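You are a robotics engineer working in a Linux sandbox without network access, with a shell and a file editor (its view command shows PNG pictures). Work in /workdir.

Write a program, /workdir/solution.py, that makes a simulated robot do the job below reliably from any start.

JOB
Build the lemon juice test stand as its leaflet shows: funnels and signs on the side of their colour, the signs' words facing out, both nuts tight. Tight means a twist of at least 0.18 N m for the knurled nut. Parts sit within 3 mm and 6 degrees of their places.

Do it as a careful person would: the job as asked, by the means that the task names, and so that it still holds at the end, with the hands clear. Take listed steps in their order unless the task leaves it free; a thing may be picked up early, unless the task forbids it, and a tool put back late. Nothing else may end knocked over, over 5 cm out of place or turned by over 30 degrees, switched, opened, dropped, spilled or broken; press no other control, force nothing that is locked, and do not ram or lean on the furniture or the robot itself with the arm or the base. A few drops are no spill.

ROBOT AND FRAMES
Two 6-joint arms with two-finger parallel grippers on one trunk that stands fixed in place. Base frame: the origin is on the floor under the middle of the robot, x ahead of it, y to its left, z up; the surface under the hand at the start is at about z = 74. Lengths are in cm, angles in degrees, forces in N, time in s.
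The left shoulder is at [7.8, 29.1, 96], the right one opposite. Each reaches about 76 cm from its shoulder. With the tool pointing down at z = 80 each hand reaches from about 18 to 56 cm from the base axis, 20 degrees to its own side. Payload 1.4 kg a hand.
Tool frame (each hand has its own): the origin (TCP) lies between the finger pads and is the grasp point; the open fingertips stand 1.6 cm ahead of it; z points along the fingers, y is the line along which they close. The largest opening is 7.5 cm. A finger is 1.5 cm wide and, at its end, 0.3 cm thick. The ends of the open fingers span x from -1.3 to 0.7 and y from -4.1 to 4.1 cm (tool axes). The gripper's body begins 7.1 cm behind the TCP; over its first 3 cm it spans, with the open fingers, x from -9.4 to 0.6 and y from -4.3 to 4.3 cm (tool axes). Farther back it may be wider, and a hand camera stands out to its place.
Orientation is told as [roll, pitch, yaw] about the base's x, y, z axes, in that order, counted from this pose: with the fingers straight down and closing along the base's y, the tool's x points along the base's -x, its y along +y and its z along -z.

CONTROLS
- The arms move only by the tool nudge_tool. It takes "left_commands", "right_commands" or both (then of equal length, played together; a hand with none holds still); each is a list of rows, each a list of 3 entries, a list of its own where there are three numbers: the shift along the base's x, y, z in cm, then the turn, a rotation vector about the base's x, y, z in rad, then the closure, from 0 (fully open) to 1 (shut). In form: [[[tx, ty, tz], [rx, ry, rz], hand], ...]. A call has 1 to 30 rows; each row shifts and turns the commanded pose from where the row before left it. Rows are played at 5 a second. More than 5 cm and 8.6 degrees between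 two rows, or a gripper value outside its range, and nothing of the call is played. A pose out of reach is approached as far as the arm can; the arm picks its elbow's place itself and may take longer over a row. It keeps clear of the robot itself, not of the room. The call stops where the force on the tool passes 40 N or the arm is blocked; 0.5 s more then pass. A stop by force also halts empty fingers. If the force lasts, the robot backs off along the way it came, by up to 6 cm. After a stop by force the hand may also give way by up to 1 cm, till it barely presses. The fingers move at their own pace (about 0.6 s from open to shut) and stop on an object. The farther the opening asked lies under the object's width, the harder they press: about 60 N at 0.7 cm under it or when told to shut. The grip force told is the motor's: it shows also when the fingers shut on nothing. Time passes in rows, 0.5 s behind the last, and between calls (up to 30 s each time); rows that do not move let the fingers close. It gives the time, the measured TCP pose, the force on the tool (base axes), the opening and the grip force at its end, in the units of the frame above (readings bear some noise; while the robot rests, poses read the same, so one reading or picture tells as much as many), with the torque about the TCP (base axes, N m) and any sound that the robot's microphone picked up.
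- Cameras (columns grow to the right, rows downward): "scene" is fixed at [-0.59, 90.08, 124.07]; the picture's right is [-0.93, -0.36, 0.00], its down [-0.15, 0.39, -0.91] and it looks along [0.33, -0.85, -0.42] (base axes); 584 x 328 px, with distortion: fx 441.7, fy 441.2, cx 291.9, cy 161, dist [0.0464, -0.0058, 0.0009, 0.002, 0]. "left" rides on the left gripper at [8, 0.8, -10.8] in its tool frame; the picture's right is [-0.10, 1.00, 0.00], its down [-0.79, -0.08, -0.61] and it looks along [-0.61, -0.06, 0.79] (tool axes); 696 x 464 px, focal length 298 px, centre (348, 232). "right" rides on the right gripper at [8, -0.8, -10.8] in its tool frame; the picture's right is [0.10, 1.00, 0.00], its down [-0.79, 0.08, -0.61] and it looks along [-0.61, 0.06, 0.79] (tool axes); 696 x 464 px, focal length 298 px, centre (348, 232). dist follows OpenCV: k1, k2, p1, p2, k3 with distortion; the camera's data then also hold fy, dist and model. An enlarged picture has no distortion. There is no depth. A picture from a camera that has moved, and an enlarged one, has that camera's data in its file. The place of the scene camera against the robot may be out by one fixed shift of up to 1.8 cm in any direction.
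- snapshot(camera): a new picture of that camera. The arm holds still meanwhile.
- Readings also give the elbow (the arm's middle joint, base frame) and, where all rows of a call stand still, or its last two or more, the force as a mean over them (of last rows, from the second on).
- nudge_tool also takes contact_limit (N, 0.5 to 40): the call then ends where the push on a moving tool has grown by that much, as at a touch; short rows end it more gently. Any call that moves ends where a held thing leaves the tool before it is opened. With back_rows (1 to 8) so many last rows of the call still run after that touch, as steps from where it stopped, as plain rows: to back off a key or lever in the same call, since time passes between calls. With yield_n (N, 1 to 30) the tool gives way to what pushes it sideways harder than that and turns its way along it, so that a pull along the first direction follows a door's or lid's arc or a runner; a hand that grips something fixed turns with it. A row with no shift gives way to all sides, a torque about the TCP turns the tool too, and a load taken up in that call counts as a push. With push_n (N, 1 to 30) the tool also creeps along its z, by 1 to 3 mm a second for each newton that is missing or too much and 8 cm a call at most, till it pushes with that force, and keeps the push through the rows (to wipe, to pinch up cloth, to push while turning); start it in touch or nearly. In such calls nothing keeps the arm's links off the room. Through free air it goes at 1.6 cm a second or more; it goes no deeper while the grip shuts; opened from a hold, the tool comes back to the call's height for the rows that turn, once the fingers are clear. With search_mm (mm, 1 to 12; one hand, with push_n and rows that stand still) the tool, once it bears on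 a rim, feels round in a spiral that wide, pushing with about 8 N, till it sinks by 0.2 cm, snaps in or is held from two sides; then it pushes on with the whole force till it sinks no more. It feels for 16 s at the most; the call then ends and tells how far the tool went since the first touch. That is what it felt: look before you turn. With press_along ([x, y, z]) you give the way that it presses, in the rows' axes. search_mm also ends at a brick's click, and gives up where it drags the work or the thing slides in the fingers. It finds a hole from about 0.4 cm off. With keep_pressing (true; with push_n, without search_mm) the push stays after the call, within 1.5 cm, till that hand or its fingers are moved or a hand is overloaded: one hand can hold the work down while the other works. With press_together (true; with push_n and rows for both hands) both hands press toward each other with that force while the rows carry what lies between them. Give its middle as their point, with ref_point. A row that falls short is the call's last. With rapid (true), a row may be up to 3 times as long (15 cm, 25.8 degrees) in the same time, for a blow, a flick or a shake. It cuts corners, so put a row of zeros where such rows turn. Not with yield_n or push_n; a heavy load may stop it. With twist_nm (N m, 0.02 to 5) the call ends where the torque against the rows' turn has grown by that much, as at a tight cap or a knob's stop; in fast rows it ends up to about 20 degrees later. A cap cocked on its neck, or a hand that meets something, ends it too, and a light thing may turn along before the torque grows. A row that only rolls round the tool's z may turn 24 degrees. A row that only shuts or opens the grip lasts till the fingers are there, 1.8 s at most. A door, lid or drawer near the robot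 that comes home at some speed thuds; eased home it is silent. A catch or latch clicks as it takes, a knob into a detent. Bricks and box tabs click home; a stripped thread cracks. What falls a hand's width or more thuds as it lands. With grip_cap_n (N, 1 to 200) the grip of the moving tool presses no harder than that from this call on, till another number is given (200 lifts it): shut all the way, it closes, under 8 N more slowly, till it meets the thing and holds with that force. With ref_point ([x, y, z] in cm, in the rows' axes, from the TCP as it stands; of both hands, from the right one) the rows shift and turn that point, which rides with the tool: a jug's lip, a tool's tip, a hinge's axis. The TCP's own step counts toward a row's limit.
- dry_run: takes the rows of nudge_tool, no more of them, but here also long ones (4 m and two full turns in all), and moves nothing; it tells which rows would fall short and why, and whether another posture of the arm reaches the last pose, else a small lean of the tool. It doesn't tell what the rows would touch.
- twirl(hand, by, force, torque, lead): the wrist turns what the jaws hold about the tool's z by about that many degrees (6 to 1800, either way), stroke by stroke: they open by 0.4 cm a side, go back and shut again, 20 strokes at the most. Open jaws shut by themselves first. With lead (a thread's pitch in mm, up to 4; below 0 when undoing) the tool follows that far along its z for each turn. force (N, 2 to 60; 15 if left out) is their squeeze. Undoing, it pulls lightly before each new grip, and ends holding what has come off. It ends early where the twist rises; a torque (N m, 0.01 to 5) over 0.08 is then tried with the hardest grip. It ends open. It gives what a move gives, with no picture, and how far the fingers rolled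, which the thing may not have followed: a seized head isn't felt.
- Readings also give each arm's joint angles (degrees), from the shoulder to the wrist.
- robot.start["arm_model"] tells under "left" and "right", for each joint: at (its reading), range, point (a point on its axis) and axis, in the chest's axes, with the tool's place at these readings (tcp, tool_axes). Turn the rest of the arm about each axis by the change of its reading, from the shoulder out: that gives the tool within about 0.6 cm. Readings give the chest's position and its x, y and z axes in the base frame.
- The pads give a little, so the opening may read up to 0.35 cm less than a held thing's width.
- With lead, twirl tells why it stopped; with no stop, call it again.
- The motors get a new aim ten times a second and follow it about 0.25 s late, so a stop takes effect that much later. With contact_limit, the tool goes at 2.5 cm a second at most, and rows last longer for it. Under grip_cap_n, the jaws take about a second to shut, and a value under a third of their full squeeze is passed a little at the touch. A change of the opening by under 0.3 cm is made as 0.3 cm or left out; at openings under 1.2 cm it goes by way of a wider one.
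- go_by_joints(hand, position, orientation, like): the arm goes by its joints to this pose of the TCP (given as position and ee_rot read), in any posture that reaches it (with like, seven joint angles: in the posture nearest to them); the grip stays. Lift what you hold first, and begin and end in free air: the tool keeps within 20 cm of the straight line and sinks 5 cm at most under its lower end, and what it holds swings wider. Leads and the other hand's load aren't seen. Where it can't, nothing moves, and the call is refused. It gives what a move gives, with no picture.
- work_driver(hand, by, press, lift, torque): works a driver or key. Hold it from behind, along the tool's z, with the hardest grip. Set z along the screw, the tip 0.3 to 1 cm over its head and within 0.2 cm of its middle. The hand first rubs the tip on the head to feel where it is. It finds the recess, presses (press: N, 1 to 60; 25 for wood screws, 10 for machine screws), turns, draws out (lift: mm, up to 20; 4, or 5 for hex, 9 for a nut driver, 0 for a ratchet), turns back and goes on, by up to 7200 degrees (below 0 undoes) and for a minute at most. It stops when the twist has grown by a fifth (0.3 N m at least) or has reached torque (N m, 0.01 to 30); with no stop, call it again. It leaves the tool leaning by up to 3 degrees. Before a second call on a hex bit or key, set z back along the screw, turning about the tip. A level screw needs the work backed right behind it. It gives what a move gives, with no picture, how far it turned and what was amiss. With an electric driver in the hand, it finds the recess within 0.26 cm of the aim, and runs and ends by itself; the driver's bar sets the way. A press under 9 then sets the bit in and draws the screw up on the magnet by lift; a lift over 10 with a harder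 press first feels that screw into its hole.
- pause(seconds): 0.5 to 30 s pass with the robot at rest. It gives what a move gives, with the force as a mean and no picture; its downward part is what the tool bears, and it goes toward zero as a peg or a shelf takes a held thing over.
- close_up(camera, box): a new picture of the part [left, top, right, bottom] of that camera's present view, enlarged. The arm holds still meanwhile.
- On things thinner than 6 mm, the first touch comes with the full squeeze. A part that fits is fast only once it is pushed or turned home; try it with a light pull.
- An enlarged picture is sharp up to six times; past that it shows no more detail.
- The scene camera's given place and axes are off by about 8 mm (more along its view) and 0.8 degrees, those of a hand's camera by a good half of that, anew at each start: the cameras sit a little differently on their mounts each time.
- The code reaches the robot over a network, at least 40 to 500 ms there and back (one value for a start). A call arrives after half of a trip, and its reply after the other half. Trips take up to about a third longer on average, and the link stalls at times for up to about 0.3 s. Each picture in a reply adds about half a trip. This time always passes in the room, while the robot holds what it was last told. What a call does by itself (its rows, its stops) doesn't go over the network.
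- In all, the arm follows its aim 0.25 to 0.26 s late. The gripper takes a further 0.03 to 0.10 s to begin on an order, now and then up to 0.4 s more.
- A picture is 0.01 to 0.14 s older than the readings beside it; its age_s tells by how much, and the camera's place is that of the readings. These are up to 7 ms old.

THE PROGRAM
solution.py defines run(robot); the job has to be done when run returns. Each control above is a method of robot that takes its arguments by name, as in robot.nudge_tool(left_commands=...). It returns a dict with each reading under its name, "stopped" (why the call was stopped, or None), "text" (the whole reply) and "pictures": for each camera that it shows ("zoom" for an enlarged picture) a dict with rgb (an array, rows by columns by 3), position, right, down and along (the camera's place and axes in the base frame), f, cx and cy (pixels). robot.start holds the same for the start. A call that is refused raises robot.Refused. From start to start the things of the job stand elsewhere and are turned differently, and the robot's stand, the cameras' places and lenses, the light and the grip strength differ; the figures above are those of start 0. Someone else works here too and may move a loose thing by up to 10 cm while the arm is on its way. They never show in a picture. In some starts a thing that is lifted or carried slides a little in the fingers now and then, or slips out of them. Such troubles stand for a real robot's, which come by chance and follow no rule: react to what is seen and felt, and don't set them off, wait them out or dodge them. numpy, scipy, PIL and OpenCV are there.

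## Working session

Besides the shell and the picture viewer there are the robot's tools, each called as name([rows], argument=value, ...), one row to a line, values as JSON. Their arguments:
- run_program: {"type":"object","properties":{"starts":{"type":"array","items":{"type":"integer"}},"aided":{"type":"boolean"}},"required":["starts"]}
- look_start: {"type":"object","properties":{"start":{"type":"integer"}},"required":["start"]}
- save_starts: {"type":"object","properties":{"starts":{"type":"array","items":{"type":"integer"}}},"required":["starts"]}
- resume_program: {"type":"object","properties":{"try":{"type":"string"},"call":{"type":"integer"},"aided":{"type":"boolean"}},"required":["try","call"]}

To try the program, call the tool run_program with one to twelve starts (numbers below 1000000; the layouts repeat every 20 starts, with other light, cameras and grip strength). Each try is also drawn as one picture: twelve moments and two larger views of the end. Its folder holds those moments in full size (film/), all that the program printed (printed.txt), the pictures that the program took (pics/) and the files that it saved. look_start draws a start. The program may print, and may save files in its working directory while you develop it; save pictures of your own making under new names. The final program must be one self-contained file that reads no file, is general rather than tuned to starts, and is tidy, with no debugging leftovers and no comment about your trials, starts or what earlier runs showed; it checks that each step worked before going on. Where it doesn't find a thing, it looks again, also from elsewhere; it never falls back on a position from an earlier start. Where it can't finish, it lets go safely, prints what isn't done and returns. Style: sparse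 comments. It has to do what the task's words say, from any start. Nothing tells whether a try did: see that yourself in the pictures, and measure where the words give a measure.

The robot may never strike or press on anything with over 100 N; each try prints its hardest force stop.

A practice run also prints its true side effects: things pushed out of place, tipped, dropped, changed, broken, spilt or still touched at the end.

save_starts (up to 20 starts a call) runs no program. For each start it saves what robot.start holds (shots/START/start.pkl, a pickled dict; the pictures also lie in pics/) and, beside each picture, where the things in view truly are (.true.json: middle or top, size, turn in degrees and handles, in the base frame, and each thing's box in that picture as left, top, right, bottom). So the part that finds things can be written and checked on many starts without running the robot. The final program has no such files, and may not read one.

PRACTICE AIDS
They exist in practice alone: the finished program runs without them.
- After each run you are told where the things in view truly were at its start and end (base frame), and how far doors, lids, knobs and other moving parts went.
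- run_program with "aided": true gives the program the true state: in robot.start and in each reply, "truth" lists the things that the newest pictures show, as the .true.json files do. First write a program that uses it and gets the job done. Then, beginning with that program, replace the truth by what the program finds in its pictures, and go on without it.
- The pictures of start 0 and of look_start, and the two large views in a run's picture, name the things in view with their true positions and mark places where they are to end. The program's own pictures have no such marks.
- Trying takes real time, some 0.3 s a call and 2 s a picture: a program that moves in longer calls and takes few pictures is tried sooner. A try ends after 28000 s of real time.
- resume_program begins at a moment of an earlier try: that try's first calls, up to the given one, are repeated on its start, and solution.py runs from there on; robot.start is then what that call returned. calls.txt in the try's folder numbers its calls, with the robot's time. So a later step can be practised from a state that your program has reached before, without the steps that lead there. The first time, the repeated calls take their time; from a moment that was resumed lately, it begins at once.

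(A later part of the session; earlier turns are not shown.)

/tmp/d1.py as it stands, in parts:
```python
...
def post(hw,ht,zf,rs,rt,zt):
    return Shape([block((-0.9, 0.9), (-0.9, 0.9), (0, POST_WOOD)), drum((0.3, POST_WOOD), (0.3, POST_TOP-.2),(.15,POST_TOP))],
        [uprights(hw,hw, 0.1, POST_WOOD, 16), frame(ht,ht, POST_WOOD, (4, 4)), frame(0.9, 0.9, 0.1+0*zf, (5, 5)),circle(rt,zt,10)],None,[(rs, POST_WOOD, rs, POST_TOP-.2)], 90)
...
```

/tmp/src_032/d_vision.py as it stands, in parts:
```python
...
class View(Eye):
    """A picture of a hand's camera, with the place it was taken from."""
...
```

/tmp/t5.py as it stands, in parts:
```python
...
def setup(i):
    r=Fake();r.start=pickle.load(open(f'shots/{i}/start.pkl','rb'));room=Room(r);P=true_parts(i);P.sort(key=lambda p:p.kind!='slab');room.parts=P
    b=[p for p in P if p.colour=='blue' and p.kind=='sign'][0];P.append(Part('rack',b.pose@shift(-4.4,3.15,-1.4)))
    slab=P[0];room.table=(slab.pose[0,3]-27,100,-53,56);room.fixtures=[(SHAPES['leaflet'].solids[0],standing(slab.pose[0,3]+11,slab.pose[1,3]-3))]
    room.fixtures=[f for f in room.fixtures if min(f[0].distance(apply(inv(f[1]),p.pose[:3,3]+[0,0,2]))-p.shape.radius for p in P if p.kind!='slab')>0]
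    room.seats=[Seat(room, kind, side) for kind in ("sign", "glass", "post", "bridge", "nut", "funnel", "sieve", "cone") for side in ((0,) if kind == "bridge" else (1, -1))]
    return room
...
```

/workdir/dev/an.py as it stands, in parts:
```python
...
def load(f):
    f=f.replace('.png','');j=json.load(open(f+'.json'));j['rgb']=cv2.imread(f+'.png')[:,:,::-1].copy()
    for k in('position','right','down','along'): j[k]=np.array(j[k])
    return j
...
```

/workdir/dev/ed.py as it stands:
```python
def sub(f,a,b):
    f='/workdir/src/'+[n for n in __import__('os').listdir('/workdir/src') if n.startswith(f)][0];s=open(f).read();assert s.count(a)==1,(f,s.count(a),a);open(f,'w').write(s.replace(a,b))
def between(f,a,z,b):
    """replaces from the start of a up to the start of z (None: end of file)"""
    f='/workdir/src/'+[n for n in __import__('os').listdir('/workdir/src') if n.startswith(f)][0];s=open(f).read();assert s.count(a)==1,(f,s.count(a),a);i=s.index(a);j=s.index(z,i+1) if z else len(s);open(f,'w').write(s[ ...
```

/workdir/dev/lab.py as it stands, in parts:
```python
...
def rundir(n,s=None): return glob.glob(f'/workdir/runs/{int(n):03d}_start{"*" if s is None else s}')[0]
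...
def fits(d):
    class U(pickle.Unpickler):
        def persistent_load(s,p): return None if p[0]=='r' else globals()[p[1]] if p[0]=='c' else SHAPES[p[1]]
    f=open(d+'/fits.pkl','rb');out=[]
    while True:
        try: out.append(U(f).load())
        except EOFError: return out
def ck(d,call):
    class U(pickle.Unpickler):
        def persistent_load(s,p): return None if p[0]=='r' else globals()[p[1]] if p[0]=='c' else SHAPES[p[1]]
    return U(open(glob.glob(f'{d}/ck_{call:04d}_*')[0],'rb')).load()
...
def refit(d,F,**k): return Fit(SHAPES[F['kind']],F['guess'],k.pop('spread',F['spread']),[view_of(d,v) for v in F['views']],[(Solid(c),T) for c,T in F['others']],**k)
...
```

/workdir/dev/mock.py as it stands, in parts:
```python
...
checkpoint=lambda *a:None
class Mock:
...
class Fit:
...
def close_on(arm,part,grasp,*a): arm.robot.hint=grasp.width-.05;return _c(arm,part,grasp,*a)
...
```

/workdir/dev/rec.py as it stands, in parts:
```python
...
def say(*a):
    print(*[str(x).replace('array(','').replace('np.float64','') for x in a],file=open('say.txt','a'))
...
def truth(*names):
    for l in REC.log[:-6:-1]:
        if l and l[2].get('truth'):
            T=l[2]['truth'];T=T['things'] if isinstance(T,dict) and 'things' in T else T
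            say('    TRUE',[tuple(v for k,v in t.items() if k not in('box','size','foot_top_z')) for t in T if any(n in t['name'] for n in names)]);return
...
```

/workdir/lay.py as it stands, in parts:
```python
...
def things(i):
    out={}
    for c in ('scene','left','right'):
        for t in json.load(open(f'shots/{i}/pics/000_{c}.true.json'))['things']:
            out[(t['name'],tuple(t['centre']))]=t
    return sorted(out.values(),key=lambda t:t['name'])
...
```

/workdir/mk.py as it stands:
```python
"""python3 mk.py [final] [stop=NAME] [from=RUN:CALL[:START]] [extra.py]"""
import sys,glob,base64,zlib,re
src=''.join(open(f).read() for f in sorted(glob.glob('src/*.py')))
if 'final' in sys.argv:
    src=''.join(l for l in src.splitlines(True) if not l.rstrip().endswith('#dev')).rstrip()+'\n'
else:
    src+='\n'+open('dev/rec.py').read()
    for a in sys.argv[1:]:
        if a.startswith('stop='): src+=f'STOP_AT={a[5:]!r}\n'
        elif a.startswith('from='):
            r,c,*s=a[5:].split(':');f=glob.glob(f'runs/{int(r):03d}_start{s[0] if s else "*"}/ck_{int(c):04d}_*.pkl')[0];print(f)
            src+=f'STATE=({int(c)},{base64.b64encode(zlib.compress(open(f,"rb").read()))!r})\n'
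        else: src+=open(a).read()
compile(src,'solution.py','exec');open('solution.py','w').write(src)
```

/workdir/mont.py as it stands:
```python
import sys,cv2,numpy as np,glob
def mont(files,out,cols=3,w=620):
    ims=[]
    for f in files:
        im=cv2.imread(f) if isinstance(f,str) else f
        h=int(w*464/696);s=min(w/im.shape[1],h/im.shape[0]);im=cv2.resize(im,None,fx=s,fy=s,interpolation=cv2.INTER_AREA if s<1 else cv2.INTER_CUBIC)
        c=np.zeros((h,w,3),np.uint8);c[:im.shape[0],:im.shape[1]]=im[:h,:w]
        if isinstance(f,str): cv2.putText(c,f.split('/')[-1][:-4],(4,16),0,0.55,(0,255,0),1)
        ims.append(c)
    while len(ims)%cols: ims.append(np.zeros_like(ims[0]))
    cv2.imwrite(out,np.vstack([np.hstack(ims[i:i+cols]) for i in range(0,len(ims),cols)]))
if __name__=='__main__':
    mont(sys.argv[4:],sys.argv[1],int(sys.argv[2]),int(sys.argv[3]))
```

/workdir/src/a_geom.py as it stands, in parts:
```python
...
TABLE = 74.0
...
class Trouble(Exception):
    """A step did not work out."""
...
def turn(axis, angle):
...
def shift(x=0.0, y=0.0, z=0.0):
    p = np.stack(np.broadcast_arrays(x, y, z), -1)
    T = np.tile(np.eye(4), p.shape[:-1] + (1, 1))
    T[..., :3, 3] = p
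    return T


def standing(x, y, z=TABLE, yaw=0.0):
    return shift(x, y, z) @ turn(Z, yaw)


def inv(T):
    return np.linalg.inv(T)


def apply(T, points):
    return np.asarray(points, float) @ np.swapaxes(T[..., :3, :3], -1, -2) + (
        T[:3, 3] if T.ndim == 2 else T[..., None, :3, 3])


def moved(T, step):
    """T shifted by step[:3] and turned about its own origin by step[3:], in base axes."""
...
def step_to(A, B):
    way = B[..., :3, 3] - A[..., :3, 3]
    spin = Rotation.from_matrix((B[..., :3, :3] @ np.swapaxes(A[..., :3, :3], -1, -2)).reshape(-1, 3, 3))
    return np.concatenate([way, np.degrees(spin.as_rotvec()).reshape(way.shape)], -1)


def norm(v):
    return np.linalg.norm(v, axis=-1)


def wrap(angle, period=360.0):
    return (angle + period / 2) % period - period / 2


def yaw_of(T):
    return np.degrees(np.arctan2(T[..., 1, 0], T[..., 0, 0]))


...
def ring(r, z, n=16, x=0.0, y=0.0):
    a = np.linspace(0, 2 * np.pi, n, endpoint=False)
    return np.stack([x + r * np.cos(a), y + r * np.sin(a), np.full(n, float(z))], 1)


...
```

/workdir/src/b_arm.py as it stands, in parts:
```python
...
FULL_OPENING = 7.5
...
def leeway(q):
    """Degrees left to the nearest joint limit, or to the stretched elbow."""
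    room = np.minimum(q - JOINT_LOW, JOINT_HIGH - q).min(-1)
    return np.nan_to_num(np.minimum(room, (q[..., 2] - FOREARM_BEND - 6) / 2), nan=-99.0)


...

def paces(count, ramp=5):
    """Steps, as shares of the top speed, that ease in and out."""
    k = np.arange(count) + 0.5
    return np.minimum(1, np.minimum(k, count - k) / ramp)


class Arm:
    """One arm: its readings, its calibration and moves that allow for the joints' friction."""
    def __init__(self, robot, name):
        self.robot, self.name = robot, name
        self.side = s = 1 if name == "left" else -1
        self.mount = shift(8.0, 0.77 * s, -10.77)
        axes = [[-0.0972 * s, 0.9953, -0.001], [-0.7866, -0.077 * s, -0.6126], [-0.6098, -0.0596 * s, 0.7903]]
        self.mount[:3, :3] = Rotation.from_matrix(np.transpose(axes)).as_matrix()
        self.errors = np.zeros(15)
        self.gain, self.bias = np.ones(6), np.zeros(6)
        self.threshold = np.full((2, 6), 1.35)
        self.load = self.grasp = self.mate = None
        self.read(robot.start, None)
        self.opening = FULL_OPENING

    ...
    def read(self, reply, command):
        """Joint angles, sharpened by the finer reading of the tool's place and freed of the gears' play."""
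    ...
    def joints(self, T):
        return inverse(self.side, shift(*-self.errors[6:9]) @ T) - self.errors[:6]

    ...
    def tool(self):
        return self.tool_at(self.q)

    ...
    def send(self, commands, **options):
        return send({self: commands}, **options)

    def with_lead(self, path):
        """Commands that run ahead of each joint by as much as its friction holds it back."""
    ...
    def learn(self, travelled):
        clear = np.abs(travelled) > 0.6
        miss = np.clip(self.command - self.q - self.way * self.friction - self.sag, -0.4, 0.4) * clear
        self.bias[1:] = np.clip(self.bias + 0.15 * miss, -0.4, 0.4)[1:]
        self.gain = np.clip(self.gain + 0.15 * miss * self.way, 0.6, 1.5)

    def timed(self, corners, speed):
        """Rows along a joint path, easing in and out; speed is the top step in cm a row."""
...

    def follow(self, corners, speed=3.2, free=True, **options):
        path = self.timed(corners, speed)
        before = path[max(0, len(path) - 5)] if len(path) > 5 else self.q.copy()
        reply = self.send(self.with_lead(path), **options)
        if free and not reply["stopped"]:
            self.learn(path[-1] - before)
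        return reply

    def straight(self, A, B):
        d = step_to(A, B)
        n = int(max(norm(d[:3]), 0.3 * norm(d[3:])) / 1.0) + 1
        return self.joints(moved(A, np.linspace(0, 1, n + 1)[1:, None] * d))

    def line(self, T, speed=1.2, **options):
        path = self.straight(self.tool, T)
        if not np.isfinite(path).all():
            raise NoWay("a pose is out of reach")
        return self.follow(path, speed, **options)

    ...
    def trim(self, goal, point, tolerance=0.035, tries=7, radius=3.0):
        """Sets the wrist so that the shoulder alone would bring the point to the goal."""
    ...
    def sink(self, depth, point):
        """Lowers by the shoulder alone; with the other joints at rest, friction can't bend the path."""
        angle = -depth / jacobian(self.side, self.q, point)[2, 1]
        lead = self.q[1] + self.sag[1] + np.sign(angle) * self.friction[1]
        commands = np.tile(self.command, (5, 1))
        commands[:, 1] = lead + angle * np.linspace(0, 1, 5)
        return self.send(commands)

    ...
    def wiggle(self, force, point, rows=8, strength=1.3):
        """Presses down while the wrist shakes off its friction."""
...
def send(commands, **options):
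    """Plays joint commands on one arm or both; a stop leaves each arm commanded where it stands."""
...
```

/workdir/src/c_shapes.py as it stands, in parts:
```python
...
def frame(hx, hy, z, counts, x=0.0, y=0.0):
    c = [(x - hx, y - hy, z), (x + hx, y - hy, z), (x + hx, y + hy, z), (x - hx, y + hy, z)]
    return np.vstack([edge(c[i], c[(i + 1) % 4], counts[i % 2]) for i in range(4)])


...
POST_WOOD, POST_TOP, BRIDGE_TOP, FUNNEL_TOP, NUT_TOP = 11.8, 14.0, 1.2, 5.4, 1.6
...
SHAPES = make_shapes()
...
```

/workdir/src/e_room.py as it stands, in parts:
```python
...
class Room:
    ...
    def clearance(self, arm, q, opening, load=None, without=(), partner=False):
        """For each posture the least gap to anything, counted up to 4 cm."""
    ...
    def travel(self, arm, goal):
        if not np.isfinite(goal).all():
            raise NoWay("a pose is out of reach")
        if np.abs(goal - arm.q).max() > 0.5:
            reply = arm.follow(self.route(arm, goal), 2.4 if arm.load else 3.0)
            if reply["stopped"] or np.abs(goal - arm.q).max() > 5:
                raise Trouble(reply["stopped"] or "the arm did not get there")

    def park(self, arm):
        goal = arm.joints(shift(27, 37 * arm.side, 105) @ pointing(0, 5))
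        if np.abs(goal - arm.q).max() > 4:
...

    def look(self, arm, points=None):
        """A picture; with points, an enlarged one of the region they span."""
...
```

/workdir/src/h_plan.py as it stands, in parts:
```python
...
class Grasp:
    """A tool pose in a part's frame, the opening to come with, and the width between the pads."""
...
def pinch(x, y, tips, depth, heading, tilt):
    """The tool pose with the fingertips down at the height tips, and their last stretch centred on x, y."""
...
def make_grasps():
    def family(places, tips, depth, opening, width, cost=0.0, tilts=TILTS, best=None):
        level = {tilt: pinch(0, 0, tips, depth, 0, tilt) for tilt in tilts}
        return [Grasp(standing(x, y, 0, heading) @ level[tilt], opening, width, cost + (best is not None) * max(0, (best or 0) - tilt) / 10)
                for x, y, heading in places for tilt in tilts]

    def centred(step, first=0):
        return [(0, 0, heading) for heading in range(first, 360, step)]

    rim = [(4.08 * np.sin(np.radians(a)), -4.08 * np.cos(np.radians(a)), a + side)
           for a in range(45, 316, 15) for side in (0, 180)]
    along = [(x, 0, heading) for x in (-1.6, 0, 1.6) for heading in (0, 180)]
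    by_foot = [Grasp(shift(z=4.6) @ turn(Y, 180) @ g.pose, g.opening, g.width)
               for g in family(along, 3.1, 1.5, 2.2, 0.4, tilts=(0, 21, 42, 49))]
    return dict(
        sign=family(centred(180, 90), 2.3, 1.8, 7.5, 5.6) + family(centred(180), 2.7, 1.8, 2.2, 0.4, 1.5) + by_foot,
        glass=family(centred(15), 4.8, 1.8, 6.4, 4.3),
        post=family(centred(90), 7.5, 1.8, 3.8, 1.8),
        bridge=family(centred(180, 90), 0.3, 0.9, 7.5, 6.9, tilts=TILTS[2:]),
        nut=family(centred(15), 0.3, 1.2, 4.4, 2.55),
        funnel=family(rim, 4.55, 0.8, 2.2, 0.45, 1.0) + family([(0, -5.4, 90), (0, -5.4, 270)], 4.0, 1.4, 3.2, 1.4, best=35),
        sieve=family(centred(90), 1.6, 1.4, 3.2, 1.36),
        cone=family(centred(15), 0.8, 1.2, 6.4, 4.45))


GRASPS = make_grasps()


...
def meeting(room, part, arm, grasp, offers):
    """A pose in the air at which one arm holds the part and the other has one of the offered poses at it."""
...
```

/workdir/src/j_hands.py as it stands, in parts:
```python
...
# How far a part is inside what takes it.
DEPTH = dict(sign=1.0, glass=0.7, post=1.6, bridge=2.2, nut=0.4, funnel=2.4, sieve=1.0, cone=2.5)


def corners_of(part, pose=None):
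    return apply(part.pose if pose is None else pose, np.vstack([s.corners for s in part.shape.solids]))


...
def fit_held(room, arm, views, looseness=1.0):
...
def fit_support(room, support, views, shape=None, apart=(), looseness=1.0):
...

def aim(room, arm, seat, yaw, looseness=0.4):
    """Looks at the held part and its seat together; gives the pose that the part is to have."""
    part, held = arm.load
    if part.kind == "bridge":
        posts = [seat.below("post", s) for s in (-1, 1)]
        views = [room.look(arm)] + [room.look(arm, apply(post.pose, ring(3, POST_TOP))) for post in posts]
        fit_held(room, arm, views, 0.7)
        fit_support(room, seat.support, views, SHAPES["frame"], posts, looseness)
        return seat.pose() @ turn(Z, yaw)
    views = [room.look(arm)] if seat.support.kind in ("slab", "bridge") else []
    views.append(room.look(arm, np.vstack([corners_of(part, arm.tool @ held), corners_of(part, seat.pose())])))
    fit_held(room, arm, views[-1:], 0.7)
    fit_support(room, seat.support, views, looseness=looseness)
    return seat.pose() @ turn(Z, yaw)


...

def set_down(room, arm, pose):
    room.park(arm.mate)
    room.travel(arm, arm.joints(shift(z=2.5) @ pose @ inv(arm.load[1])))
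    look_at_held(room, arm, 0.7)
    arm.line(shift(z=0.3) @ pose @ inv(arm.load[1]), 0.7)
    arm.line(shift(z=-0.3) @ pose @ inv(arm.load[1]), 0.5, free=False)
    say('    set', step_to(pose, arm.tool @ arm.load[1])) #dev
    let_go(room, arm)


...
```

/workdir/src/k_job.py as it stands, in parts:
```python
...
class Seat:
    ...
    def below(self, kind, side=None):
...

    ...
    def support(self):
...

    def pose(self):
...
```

View /workdir/v/a.png

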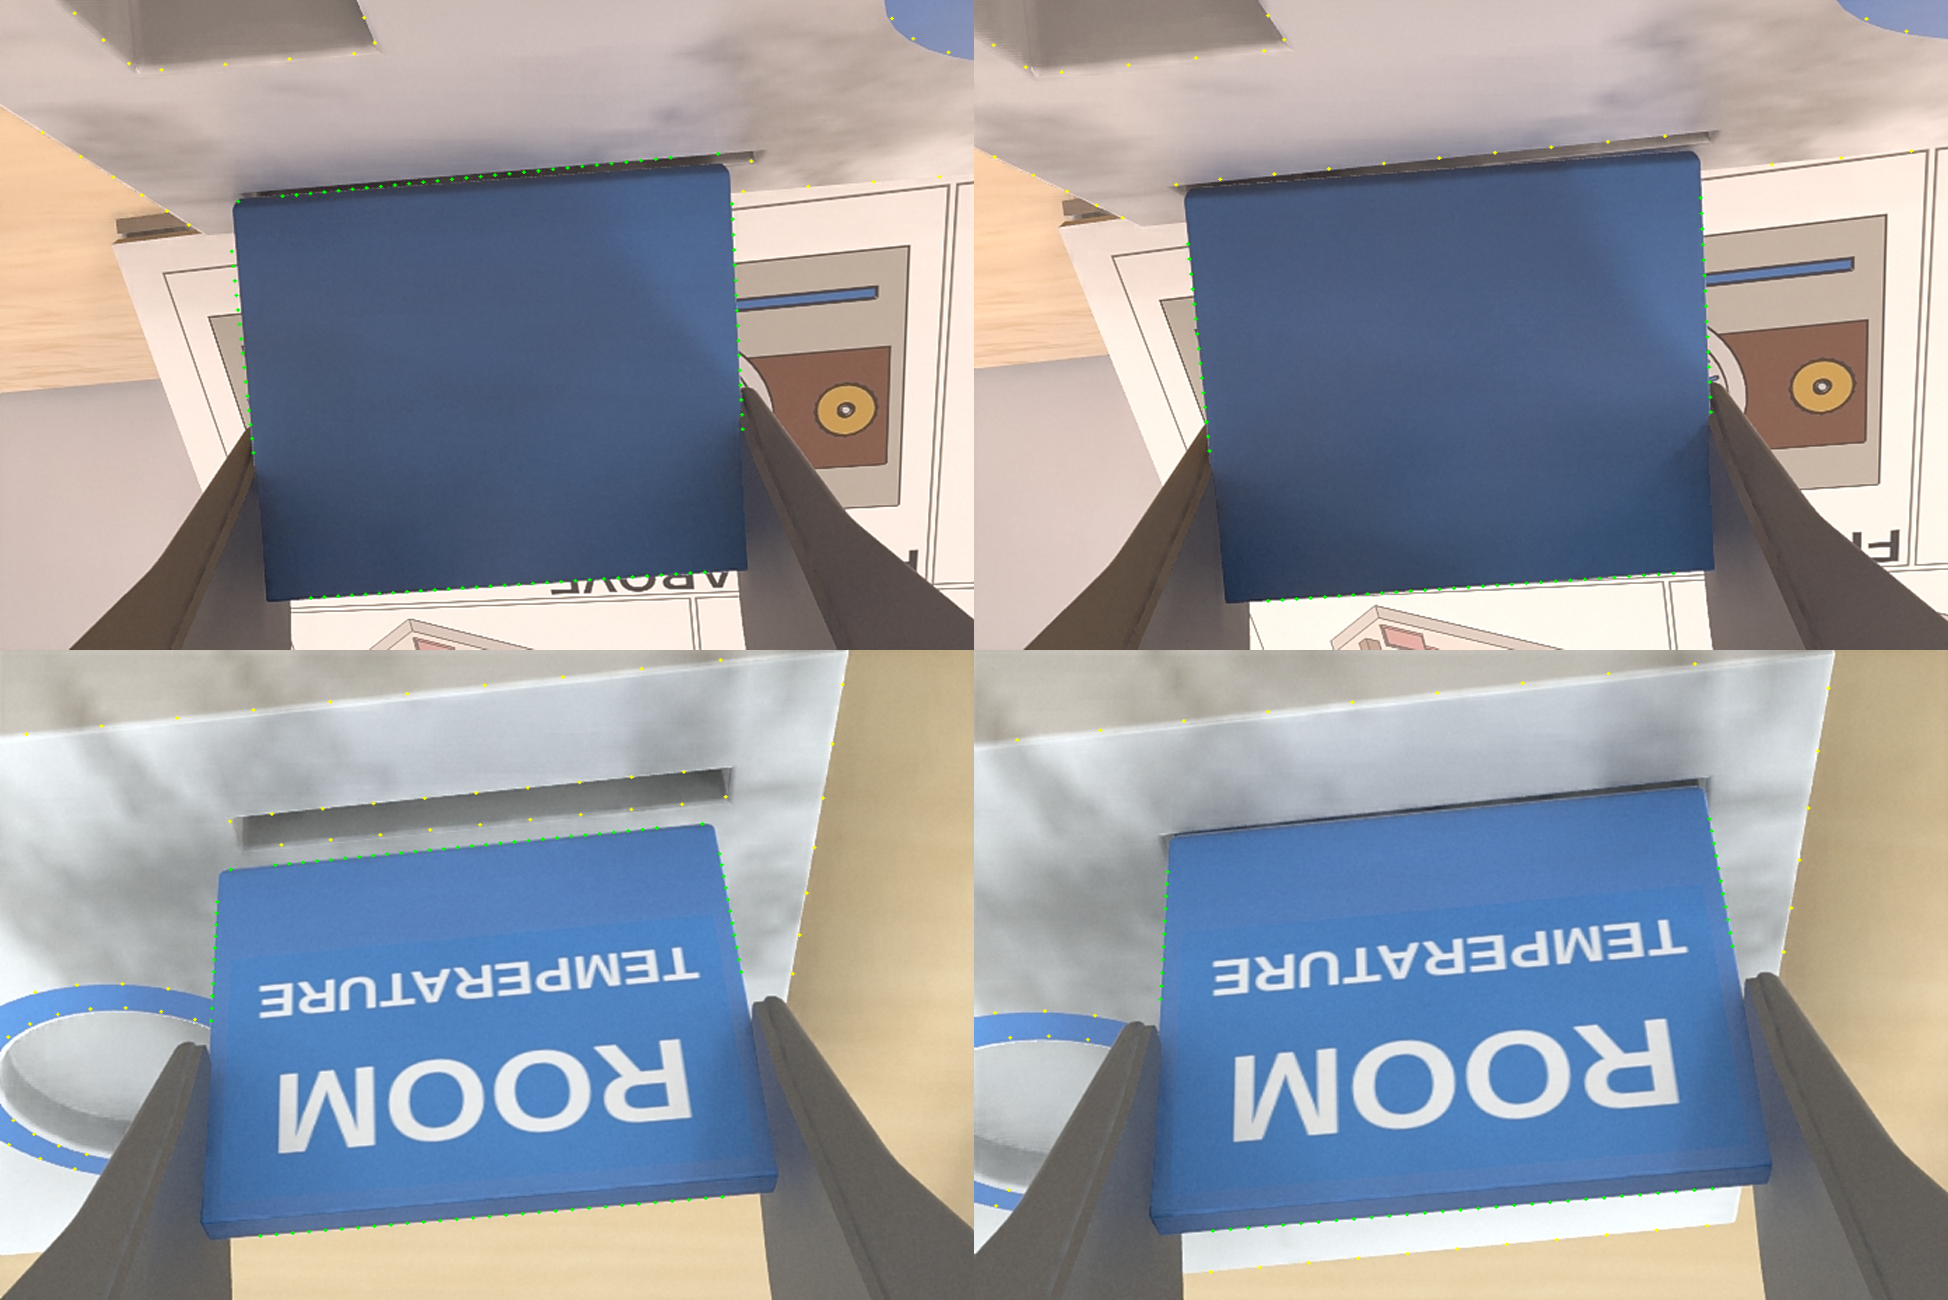

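```bash
cd /workdir && awk '/blue sign \[\(.seat/,/CK/' runs/035_start3/say.txt | grep "came\|trim\|probe\|wiggle\|seen\|base" | cut -c1-90 | sed -e 's/ *base slab [0-9. ]*/ b/' | tr '\n' ' ' | sed -e 's/came/\ncame/g' -e 's/  */ /g' -e 's/\[ /[/g' -e 's/0\././g' | cut -c1-330;  for r in runs/03[25]_start*; do echo $r $(awk '/^[0-9]/{if(n)printf "%s:%d ",k,n; n=0;k=($3=="red"||$3=="blue")?$4:$3} /probe/{n++} END{printf "%s:%d",k,n}' $r/say.txt); done
```

```text
 b[-.08 .02 -.04 -.26 -.01 .32] 
came [-.03 -.32 1.69 -.29 -.04 -.27] trim 2 [-.16 .13 -.6 -.26 .63 .03] b[.05 .02 .01 .07 -.06 .05] trim 6 [-.16 .13 -.67 -.29 .76 .13] probe 1.0 [-.06 -.02 .98 .67 -.13 -.16] wiggle [-.02 -.07 1. .61 -.24 -.17] b[-.02 -.12 .06 -.11 .05 -.07] seen [-.04 .04 .94 .57 .29 -.08] 
came [-.09 -.06 1.14 -.04 .27 -.15] trim 2 [.03 .04 -.16 . -.14 .11] b[-.02 .08 -.07 . .13 .02] trim 2 [-.08 .05 -.29 -.33 .7 .16] probe 1.0 [-.04 -.02 .96 .46 -.38 -.21] wiggle [-.03 -.08 .99 .41 -.45 -.23] b[-.02 -.09 .06 .01 -.04 -.03] seen [-.04 .01 .92 .25 .11 -.19] 
came [-.13 .09 1.08 .19 .11 .03] trim 1 [-.02 -.02 .03 -.03 .14 -.03] b[. .05 -.06 .02 .05 .05] trim 0 [-.02 .01 -.07 .05 -.08 .02] probe 1.0 [.01 .03 .93 -. .17 .03] wiggle [.04 .07 .36 .01 .03 .06] b[.04 -.03 .07 -.03 -.1 -.01] seen [.05 .1 -.1 -.01 .28 .09] 
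runs/032_start1 sign:1
runs/032_start14 sign:1 sign:1 glass:1 glass:1 post:1
runs/032_start17 sign:8
runs/032_start2 sign:1 sign:1 glass:1 glass:1 post:1 post:1 bridge:1 nut:1 nut:1 funnel:1 funnel:2 sieve:1 sieve:0
runs/032_start4 sign:1 sign:1 post:1
runs/032_start6 sign:1
runs/035_start11 sign:2 sign:8 sign:8 sign:8 sign:1 glass:1 glass:0
runs/035_start3 sign:2 sign:3 glass:1 glass:1 post:1 post:1
```

```bash
cd /workdir && cat > /tmp/u3.py <<'E'
exec(open('/tmp/u1.py').read().split("if __name__")[0])
for r in sys.argv[1:]:
  d=rundir(*r.split(':'));F=fits(d);L=pickle.load(open(d+'/log.pkl','rb'));print(r)
  for a,b in zip(F,F[1:]):
    if a['kind']=='sign' and b['kind']=='slab' and a['views'][-1]['call']==b['views'][-1]['call']:
        old=inv(b['pose'])@a['pose'];c=a['views'][-1]['call']
        if old[2,3]<3.0: continue
        T=L[c][2]['truth'];S=[t for t in T if 'slab' in t['name']][0];St=standing(*S['centre'][:2],TABLE,S['yaw'])
        p=min([t for t in T if 'sign' in t['name']],key=lambda t:norm(apply(inv(St),t['centre'])-apply(old,[0,0,2.3])))
        f=refit(d,dict(a,guess=a['pose']),spread=a['spread']*3);new=inv(b['pose'])@f.pose
        print(c,np.round([old[2,3],wrap(yaw_of(old)-p['yaw']+S['yaw']),wrap(yaw_of(new)-p['yaw']+S['yaw']),f.match,f.weakest],2),f.doubt,step_to(old,new))
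E
python3 /tmp/u3.py 35:11 35:3 32:17 32:2 32:4; grep -v "cand\|TRUE" runs/032_start17/say.txt | grep -A12 -m1 "sign \[(.seat\|came.*1\.[0-9]" | cut -c1-150 | tail -8
```

```text
35:11
93 [4.03 1.94 0.65 0.96 0.88] [0.02 0.01 0.01 0.28 0.73 0.74] [-0.   -0.11 -0.05 -2.24  0.21 -1.32]
98 [3.02 1.98 0.81 0.98 0.96] [0.02 0.01 0.01 0.27 0.72 0.73] [-0.   -0.11 -0.05 -2.55  0.18 -1.15]
172 [3.5  2.96 0.84 0.96 0.91] [0.04 0.01 0.01 0.31 1.6  0.84] [ 0.02 -0.07 -0.   -0.53 -0.32 -2.12]
313 [3.44 3.62 1.11 0.96 0.93] [0.04 0.01 0.01 0.32 1.62 0.85] [ 0.03 -0.03 -0.01  0.38 -0.4  -2.52]
444 [3.94 2.8  0.53 0.95 0.91] [0.06 0.01 0.01 0.35 1.82 0.9 ] [ 0.02 -0.02  0.    0.58 -0.25 -2.27]
488 [3.14 3.54 1.22 0.98 0.92] [0.06 0.01 0.01 0.32 1.74 0.85] [ 0.03 -0.02  0.    0.87 -0.34 -2.34]
625 [ 3.83 -0.89 -0.3   0.94  0.9 ] [0.04 0.01 0.01 0.29 1.57 0.82] [ 0.   -0.1  -0.01 -1.54  0.03  0.61]
35:3
105 [ 3.74  0.01 -0.01  0.98  0.93] [0.02 0.01 0.02 0.41 0.37 0.64] [ 0.   -0.01 -0.03 -0.39  0.01 -0.01]
151 [ 3.26  0.22 -0.07  0.98  0.92] [0.02 0.01 0.02 0.42 0.3  0.6 ] [ 0.   -0.01 -0.03 -0.35 -0.15 -0.28]
32:17
59 [ 3.41 -0.9  -0.8   0.9   0.24] [0.02 0.15 0.1  1.62 0.3  0.16] [-0.29 -0.01 -0.14  0.16  2.5   0.09]
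32:2
61 [3.3  0.16 0.23 0.99 0.99] [0.03 0.01 0.03 0.46 0.36 0.67] [-0.    0.04 -0.07 -0.43  0.1   0.08]
91 [ 3.58 -0.25 -0.15  0.98  0.94] [0.03 0.01 0.03 0.46 0.36 0.67] [ 0.    0.04 -0.07 -0.42  0.09  0.1 ]
32:4
62 [ 3.47 -0.59 -0.71  0.99  0.98] [0.02 0.01 0.02 0.4  0.4  0.68] [-0.    0.05 -0.05 -0.06 -0.05 -0.11]
69 [ 3.06 -0.08 -0.12  0.98  0.97] [0.02 0.01 0.02 0.39 0.4  0.68] [ 0.    0.05 -0.05  0.07 -0.01 -0.04]
96 [ 3.32 -0.3  -0.38  0.98  0.96] [0.03 0.01 0.02 0.45 0.32 0.65] [ 0.    0.04 -0.07 -0.36 -0.08 -0.08]
    probe 1.0 [ 0.25 -0.19  1.59 -0.82 -0.27  0.25]
    wiggle [ 0.28 -0.19  1.62 -0.91 -0.31  0.34]
    held red sign 0.66 0.58 44 [ 0.01 -0.01  0.02  0.09 -0.06 -0.19]
    base slab 0.87 0.81 145 [ 0.05 -0.02  0.05 -0.04 -0.02 -0.03]
    seen [ 0.23 -0.18  1.55 -0.92 -0.1   0.47]
    came [ 0.26 -0.14  1.54 -0.82 -0.35  0.07]
     trim 1 [-0.13  0.12 -0.53  0.76 -0.22 -0.77]
    held red sign 0.65 0.56 44 [-0.   -0.    0.03  0.07 -0.25 -0.11]
```

```bash
cd /workdir && cat > /tmp/u4.py <<'E'
exec(open('/workdir/dev/lab.py').read())
room=ck(rundir(35,11),678);arm=room.arms[0]
for p in room.parts: p.shape=SHAPES[p.kind]
g=[p for p in room.parts if p.kind=='glass' and not p.done][0]
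print([(p.name,p.pose[:2,3].round(1)) for p in room.parts if p.kind in('rack','post','glass')],room.table)
g.pose=standing(78.8,36.55)
for tips in (4.8,5.8,6.4):
 for tilt in (42,49,56,63,70):
  o=[]
  for h in (-15,0,5,15,30):
    T=g.pose@pinch(0,0,tips,1.8 if tips<5 else 1.2,h,tilt);q=arm.joints(T);ql=arm.joints(shift(z=2.5)@T);qb=arm.joints(T@shift(z=-4))
    posts=[p for p in room.parts if p.kind=='post']
    c=[room.clearance(arm,np.array([q,qb]),6.4,without=[g]+w).min() if np.isfinite(q).all() else -9 for w in ([],posts)]
    o.append(f'{leeway(q):.0f}/{leeway(ql):.0f} {c[0]:.1f} {c[1]:.1f}')
  print(tips,tilt,o)
for tilt in (49,56,63,70):
    xs=np.arange(70,90,.1);q=arm.joints(standing(xs,30)@pinch(0,0,4.8,1.8,0,tilt));print(tilt,xs[leeway(q)>1.5].max(),xs[np.isfinite(q).all(1)].max())
import re
for i in range(20):
    print(i,max((round(np.hypot(t['centre'][0]-6,abs(t['centre'][1])-30)),t['name']) for t in things(i) if 'leaflet' not in t['name']),end=' ')
E
python3 /tmp/u4.py; grep -h "found again" -B4 runs/03*/say.txt | grep "pick\|found" | cut -c1-100
```

```text
[('rack', array([57.3, 31.9])), ('post', array([60. , 35.5])), ('post', array([59.9, 28.3])), ('glass', array([74.7, 30.9])), ('glass', array([57.3,  5.8]))] (np.float64(28.0), np.float64(98.5), np.float64(-57.5), np.float64(53.0))
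4.8 42 ['-99/-99 -9.0 -9.0', '-99/-99 -9.0 -9.0', '-99/-99 -9.0 -9.0', '-99/-99 -9.0 -9.0', '-99/-99 -9.0 -9.0']
4.8 49 ['-99/-99 -9.0 -9.0', '-99/-99 -9.0 -9.0', '-99/-99 -9.0 -9.0', '-99/-99 -9.0 -9.0', '-99/-99 -9.0 -9.0']
4.8 56 ['-99/-99 -9.0 -9.0', '-99/-99 -9.0 -9.0', '-99/-99 -9.0 -9.0', '-99/-99 -9.0 -9.0', '-99/-99 -9.0 -9.0']
4.8 63 ['-99/-99 -9.0 -9.0', '8/7 -0.8 -0.1', '8/8 -2.2 -0.1', '6/6 0.1 0.3', '-99/-99 -9.0 -9.0']
4.8 70 ['10/11 -0.2 -0.1', '15/15 -1.4 -0.9', '15/15 -2.0 -0.9', '14/14 -0.9 -0.9', '6/7 -0.9 -0.9']
5.8 42 ['-99/-99 -9.0 -9.0', '-99/-99 -9.0 -9.0', '-99/-99 -9.0 -9.0', '-99/-99 -9.0 -9.0', '-99/-99 -9.0 -9.0']
5.8 49 ['-99/-99 -9.0 -9.0', '-99/-99 -9.0 -9.0', '-99/-99 -9.0 -9.0', '-99/-99 -9.0 -9.0', '-99/-99 -9.0 -9.0']
5.8 56 ['-99/-99 -9.0 -9.0', '-99/-99 -9.0 -9.0', '-99/-99 -9.0 -9.0', '-99/-99 -9.0 -9.0', '-99/-99 -9.0 -9.0']
5.8 63 ['-99/-99 -9.0 -9.0', '8/8 -0.8 0.6', '9/8 -2.3 0.6', '7/7 0.2 0.6', '-99/-99 -9.0 -9.0']
5.8 70 ['11/11 0.1 0.1', '15/15 -0.8 0.1', '15/16 -2.0 0.1', '14/15 0.1 0.1', '7/7 0.1 0.1']
6.4 42 ['-99/-99 -9.0 -9.0', '-99/-99 -9.0 -9.0', '-99/-99 -9.0 -9.0', '-99/-99 -9.0 -9.0', '-99/-99 -9.0 -9.0']
6.4 49 ['-99/-99 -9.0 -9.0', '-99/-99 -9.0 -9.0', '-99/-99 -9.0 -9.0', '-99/-99 -9.0 -9.0', '-99/-99 -9.0 -9.0']
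6.4 56 ['-99/-99 -9.0 -9.0', '-99/-99 -9.0 -9.0', '-99/-99 -9.0 -9.0', '-99/-99 -9.0 -9.0', '-99/-99 -9.0 -9.0']
6.4 63 ['-99/-99 -9.0 -9.0', '8/8 -0.8 1.2', '9/8 -2.3 1.2', '7/6 0.2 1.2', '-99/-99 -9.0 -9.0']
6.4 70 ['11/11 0.7 0.7', '15/15 -0.8 0.3', '16/16 -2.0 0.3', '14/14 0.1 0.6', '7/7 0.1 0.7']
49 75.49999999999969 75.69999999999968
56 77.79999999999956 77.99999999999955
63 79.79999999999944 79.89999999999944
70 81.29999999999936 81.39999999999935
0 (61, 'blue funnel') 1 (58, 'test glass') 2 (57, 'test glass') 3 (59, 'marble slab') 4 (56, 'blue funnel') 5 (65, 'blue funnel') 6 (50, 'square post') 7 (69, 'blue funnel') 8 (70, 'test glass') 9 (54, 'marble slab') 10 (61, 'test glass') 11 (70, 'test glass') 12 (68, 'blue funnel') 13 (64, 'marble slab') 14 (56, 'blue funnel') 15 (61, 'blue funnel') 16 (51, 'knurled nut') 17 (59, 'knurled nut') 18 (60, 'blue funnel') 19 (68, 'test glass')     found again [29.83 -0.67]
    found again [30.28 -0.64]
    found again [ 66.93 -36.77]
    found again [ 59.95 -20.34]
    found again [ 59.94 -19.44]
    found again [ 59.82 -20.31]
    found again [ 60.06 -19.42]
    found again [ 59.95 -20.29]
    found again [ 60.01 -20.26]
    found again [ 59.81 -20.22]
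    found again [ 59.93 -20.25]
    found again [ 59.91 -20.13]
    found again [ 59.89 -19.45]
    found again [ 59.93 -19.41]
    found again [ 59.91 -20.3 ]
    found again [78.78 36.55]
```

```bash
cd /workdir && python3 - <<'E'
exec(open('/workdir/dev/ed.py').read())
between('b_', '    def follow(self', '    def straight(', '''    def follow(self, corners, speed=3.2, free=True, **options):
        start = self.q
        for _ in range(2):
            path = self.timed(corners, speed)
            before = path[max(0, len(path) - 5)] if len(path) > 5 else self.q.copy()
            reply = self.send(self.with_lead(path), **options)
            # Taking up the joints' friction at the start can pass for a blocked arm.
            if "blocked" not in (reply["stopped"] or "") or np.abs(self.q - start).max() > 3:
                break
        if free and not reply["stopped"]:
            self.learn(path[-1] - before)
        return reply

''')
sub('h_', '''glass=family(centred(15), 4.8, 1.8, 6.4, 4.3),''', '''glass=family(centred(15), 4.8, 1.8, 6.4, 4.3) + family(centred(15), 6.3, 1.3, 6.4, 4.35, 2.0, (56, 63, 67)),''')
between('j_', 'def aim(room', 'def set_down(', '''def aim(room, arm, seat, yaw, looseness=0.3):
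    """Looks at the held part and its seat together; gives the pose that the part is to have."""
    part, held = arm.load
    if part.kind == "bridge":
        posts = [seat.below("post", s) for s in (-1, 1)]
        views = [room.look(arm)] + [room.look(arm, apply(post.pose, ring(3, POST_TOP))) for post in posts]
        fit_held(room, arm, views, looseness)
        fit_support(room, seat.support, views, SHAPES["frame"], posts, max(looseness, 0.4))
        return seat.pose() @ turn(Z, yaw)
    views = [room.look(arm)] if seat.support.kind in ("slab", "bridge") else []
    views.append(room.look(arm, np.vstack([corners_of(part, arm.tool @ held), corners_of(part, seat.pose())])))
    fit_held(room, arm, views[-1:], looseness)
    fit_support(room, seat.support, views, looseness=max(looseness, 0.4))
    return seat.pose() @ turn(Z, yaw)


def insert(room, arm, seat, goal):
    """Lowers the held part into its seat; after a miss it aims anew, and later a little aside."""
    part = arm.load[0]
    depth, yaw = DEPTH[part.kind], yaw_of(inv(seat.pose()) @ goal)
    radius, entered = part.shape.radius if part.shape.period else 0.1, min(0.4, depth / 2)

    def tool_for(height):
        return shift(z=height) @ goal @ inv(arm.load[1])

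    def height():
        return (arm.tool @ arm.load[1])[2, 3] - goal[2, 3]

    room.park(arm.mate)
    room.travel(arm, arm.joints(tool_for(depth + 1.4)))
    for attempt, (ahead, twist) in enumerate(ASIDE):
        if attempt % 3 == 0:
            arm.line(tool_for(depth + 1.4), 0.6, free=False)
            goal = aim(room, arm, seat, yaw, 1.5)
        arm.line(tool_for(depth + 0.35), 0.8, free=not attempt)
        say('    came', step_to(goal, arm.tool @ arm.load[1])) #dev
        arm.trim(shift(z=depth) @ goal, arm.load[1], 0.07, 3, radius)
        goal = aim(room, arm, seat, yaw)
        sight = goal[:2, 3] - (arm.tool @ arm.mount)[:2, 3]
        target = moved(goal, [*ahead * sight / norm(sight), depth - 0.05, 0, 0, np.degrees(twist / max(radius, 2))])
        arm.trim(target, arm.load[1], radius=radius)
        arm.sink(height() - depth + 0.6, arm.load[1])
        say('    probe', depth, step_to(goal, arm.tool @ arm.load[1])) #dev
        if height() > depth - entered:
            arm.wiggle(2.5, arm.load[1])
            say('    wiggle', step_to(goal, arm.tool @ arm.load[1])) #dev
        if height() < depth - entered:
            arm.line(shift(z=-height() - 0.2) @ arm.tool, 0.6, free=False)
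            say('    down', step_to(goal, arm.tool @ arm.load[1])) #dev
            arm.wiggle(3, arm.load[1])
        goal = aim(room, arm, seat, yaw)
        say('    seen', step_to(goal, arm.tool @ arm.load[1])) #dev
        truth(part.kind) #dev
        if height() < min(0.3, depth / 2):
            return
        arm.line(shift(z=depth + 0.8 - height()) @ arm.tool, 0.5, free=False)
    raise Trouble(f"the {part.name} does not go in")


''')
sub('j_', '''cone=2.5)
''','''cone=2.5)
# For each try at a seat: how far to aim beyond it, as the camera looks, and how far to swing the part's ends.
ASIDE = ((0, 0), (0, 0), (-0.1, 0), (0, 0), (-0.05, 0.1), (-0.05, -0.1), (0.1, 0), (-0.2, 0), (0.2, 0))
''')
E
cat /tmp/d5.py | head -30; grep -n "def dims" -A32 dev/lab.py; python3 - <<'E'
import sys;sys.path.insert(0,'/workdir')
from lay import things
print([t for t in things(0) if 'cone' in t['name'] or 'sieve' in t['name']])
E
```

```text
exec(open('/workdir/dev/lab.py').read())
def make(w,t,tt,zb,tb,wb):
    return Shape([block((-2.8, 2.8), (-0.2, 0.2), (0, 4.6))],[frame(w,tt,4.6,(12,3)),uprights(w,t,.2,4.6,14),frame(wb,tb,zb,(12,3))],None,period=360)
R=recs('sign',[(32,17)],.45)[:10]+recs('sign',[(32,4),(32,2)],.45)
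S,D=dims(make,dict(w=2.8,t=.2,tt=.2,zb=.05,tb=.18,wb=2.8),R,sig=.05,loose=3,widths=(.4,.3,.2,.15,.1,.07,.05))
show_dims(S,D,[0,2,5,10,12,15])
75:def dims(make,p0,recs,sig=.1,iters=5,widths=(.2,.15,.1,.07,.05),loose=1.):
76-    """recs: (dir, fit record). Joint Gauss-Newton on the shape's parameters and all poses."""
77-    names=list(p0);p=np.array([p0[n] for n in names],float);p_0=p.copy();mk=lambda p:make(**dict(zip(names,p)))
78-    D=[]
79-    for d,F in recs:
80-        f=Fit.__new__(Fit);f.views=[view_of(d,v) for v in F['views']][-1:];f.guess=F['pose'];f.spread=F['spread']*loose;f.images=[v.smooth() for v in f.views]
81-        f.blockers=[[(Solid(c),T) for c,T in F['others']]+v.hands for v in f.views];f.z=np.zeros(6);D.append(f)
82-    for width in widths:
83-      for rep in range(2):
84-        S=mk(p);Sp=[mk(p+1e-3*e) for e in np.eye(len(p))];H=np.eye(len(p))/sig**2;g=-(p-p_0)/sig**2;keep=[];ms=[]
85-        for f in D:
86-            v=f.views[0];poses=f.pose_at(f.z+np.vstack([np.zeros(6),1e-3*np.eye(6)]));T=poses[0];eye=apply(inv(T),v.eye);E=S.outline(eye);m=np.ones(len(E),bool)
87-            for so in S.solids: m&=~so.hides(eye,E[:,:3],-.04)
88-            P=apply(T,E[:,:3]);m&=v.inside(v.project(P),5)&v.sees(P,f.blockers[0],-.1)
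89-            u,n=f.across(v,poses,E[m]);sc=v.scale(T[:3,3]);reach=max(width*sc,2);off,w=f.nearest_edges(f.images[0],u[0],n[0],reach);noise=np.hypot(.5,.015*sc)
90-            A=((u[1:]-u[0])*n[0]).sum(-1).T/1e-3/noise;b=off/noise
91-            B=np.array([((v.project(apply(T,o[m,:3]))-u[0])*n[0]).sum(-1)/1e-3/noise if len(o)==len(m) else 0*b for o in (s.outline(eye) for s in Sp)]).T
92-            w2=.3*w/(1+(b/(reach/noise/2.5))**2);Haa=A.T@(A*w2[:,None])+np.eye(6);Hab=A.T@(B*w2[:,None]);ga=A.T@(w2*b)-f.z;K=np.linalg.inv(Haa)
93-            H+=B.T@(B*w2[:,None])-Hab.T@K@Hab;g+=B.T@(w2*b)-Hab.T@K@ga;keep.append((K,Hab,ga));ms.append(np.mean(w*np.exp(-.5*(b/1.5)**2)))
94-        dp=np.linalg.solve(H,g);p=p+dp
95-        for f,(K,Hab,ga) in zip(D,keep): f.z=f.z+K@(ga-Hab@dp)
96-    print({n:(round(float(x),3),round(float(s),3)) for n,x,s in zip(names,p,np.sqrt(np.diag(np.linalg.inv(H))))},np.array(ms))
97-    return mk(p),D
98-def recs(kind,runs,least=.3):
99-    return [(rundir(*(r if isinstance(r,tuple) else (r,))),F) for r in runs for F in fits(rundir(*(r if isinstance(r,tuple) else (r,)))) if F['kind']==kind and F['match']>least]
100-def show_dims(S,D,idx,cols=3):
101-    mont([overlay(D[i].views[0],S,D[i].pose_at(D[i].z)) for i in idx],'v/a.png',cols,620)
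102-def motion_log(d,room=None):
103-    """per nudge call and arm: (call, arm, commands, q before, q after)"""
104-    L=pickle.load(open(d+'/log.pkl','rb'));k=next(i for i,l in enumerate(L) if l)
105-    if room is None: r=Fake();r.start=L[k][2];room=Room(r)
106-    out=[]
107-    for i,(name,kw,r) in list(enumerate(L))[k+1:] if not k else [(i,L[i]) for i in range(k+1,len(L))]:
[{'name': 'pip sieve', 'centre': [36.3, -21.1, 75.6], 'size': [8.6, 8.6, 3.2], 'yaw': 177.0, 'tilt': 0, 'foot_top_z': [74.0, 77.2], 'box': [213, 123, 281, 187]}, {'name': 'pip sieve', 'centre': [30.1, -34.3, 75.6], 'size': [8.6, 8.6, 3.2], 'yaw': -23.0, 'tilt': 0, 'foot_top_z': [74.0, 77.2], 'box': [85, 44, 168, 127]}, {'name': 'reamer cone', 'centre': [21.5, 0.7, 76.7], 'size': [4.8, 4.8, 5.4], 'yaw': 163.0, 'tilt': 0, 'foot_top_z': [74.0, 79.4], 'box': [426, 30, 478, 85]}, {'name': 'reamer cone', 'centre': [40.6, -33.1, 76.7], 'size': [4.8, 4.8, 5.4], 'yaw': -130.0, 'tilt': 0, 'foot_top_z': [74.0, 79.4], 'box': [135, 153, 183, 195]}]
```

```bash
cd /workdir && python3 - <<'E'
exec(open('/workdir/dev/ed.py').read())
sub('h_', '''GRASPS = make_grasps()
''', '''def make_peeks():
    """Poses, in a cone's frame, for an empty hand whose camera is to see its underside."""
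    mount, found = Arm.nominal_mount(0), []
    for heading, slant, roll in itertools.product(range(0, 360, 45), (10, 28), range(0, 360, 45)):
        camera = turn(Z, heading) @ turn(X, slant) @ turn(Z, roll) @ shift(z=-18) @ turn(X, -22)
        found.append(Grasp(camera @ inv(mount), FULL_OPENING, FULL_OPENING))
    return found


GRASPS, PEEKS = make_grasps(), make_peeks()
''')
sub('b_', '''        self.side = s = 1 if name == "left" else -1
        self.mount = shift(8.0, 0.77 * s, -10.77)
        axes = [[-0.0972 * s, 0.9953, -0.001], [-0.7866, -0.077 * s, -0.6126], [-0.6098, -0.0596 * s, 0.7903]]
        self.mount[:3, :3] = Rotation.from_matrix(np.transpose(axes)).as_matrix()
''', '''        self.side = 1 if name == "left" else -1
        self.mount = nominal_mount(self.side)
''')
sub('b_', '''def paces(count''', '''def nominal_mount(side):
    """The hand camera's pose in its tool frame."""
    T = shift(8.0, 0.77 * side, -10.77)
    axes = [[-0.0972 * side, 0.9953, -0.001], [-0.7866, -0.077 * side, -0.6126], [-0.6098, -0.0596 * side, 0.7903]]
    T[:3, :3] = Rotation.from_matrix(np.transpose(axes)).as_matrix()
    return T


def paces(count''')
sub('h_','Arm.nominal_mount(0)','nominal_mount(0)')
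E
cat > dev/c1.py <<'E'
def build(room):
    cone=max([p for p in room.parts if p.kind=='cone'],key=lambda p:p.pose[0,3]);arm=room.arms[1];room.park(arm.mate)
    def rec(a,pose,held=False):
        v=room.look(a,np.vstack([corners_of(cone,shift(d,d,d)@pose) for d in(-.4,.4)]));Fit(cone.shape,pose,[.1]*3+[1]*3,[v],search=False);say('PIC',v.call);truth('cone')
    b=np.degrees(np.arctan2(cone.pose[1,3]+30,cone.pose[0,3]-6))
    for h,t,back in((b-30,0,6),(b+30,45,5),(b,20,4)):
        g=Grasp(inv(cone.pose)@shift(*cone.pose[:3,3])@pinch(0,0,1.2,1.2,h,t),7.5,4.6)
        room.travel(arm,arm.joints(cone.pose@g.pose@shift(z=-back)));rec(arm,cone.pose)
    arm.line(cone.pose@g.pose);close_on(arm,cone,g,cone.pose);rec(arm,cone.pose);arm.line(shift(z=4)@arm.tool);rec(arm,arm.tool@arm.load[1])
    checkpoint(room,'conehold')
    for offers in (PEEKS[:8]+PEEKS[32:40]+PEEKS[64:72]+PEEKS[96:104],PEEKS[8:16]+PEEKS[40:48]+PEEKS[72:80]+PEEKS[104:112]):
        room.park(arm.mate)
        pose,o=meeting(room,cone,arm,Grasp(inv(arm.load[1]),7.5,4.6),offers)
        room.travel(arm,arm.joints(pose@inv(arm.load[1])));rec(arm,arm.tool@arm.load[1])
        room.travel(arm.mate,arm.mate.joints(pose@o.pose));rec(arm.mate,arm.tool@arm.load[1])
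E
cat > /tmp/m1.py <<'E'
exec(open('dev/mock.py').read().split("if __name__=='__main__':\n  for i in [int")[0])
exec(open(sys.argv[1]).read())
room=setup(int(sys.argv[2]));room.robot=m=Mock(room.robot.start)
for a in room.arms: a.robot=m;a.wood=np.zeros(3)
View.call=0
t=time.time();build(room);print('ok',m.t,time.time()-t,[a.q for a in room.arms])
E
python3 /tmp/m1.py dev/c1.py 0 | tail -4 && python3 mk.py dev/c1.py
```

```text
PIC 0
PIC 0
PIC 0
ok 48.400000000000006 0.8320693969726562 [array([-34.21, -43.27, 152.74,  -8.51,  24.76,   7.7 ]), array([ 29.13,  -5.76, 134.02,  -7.22, -41.9 ,  60.91])]
```

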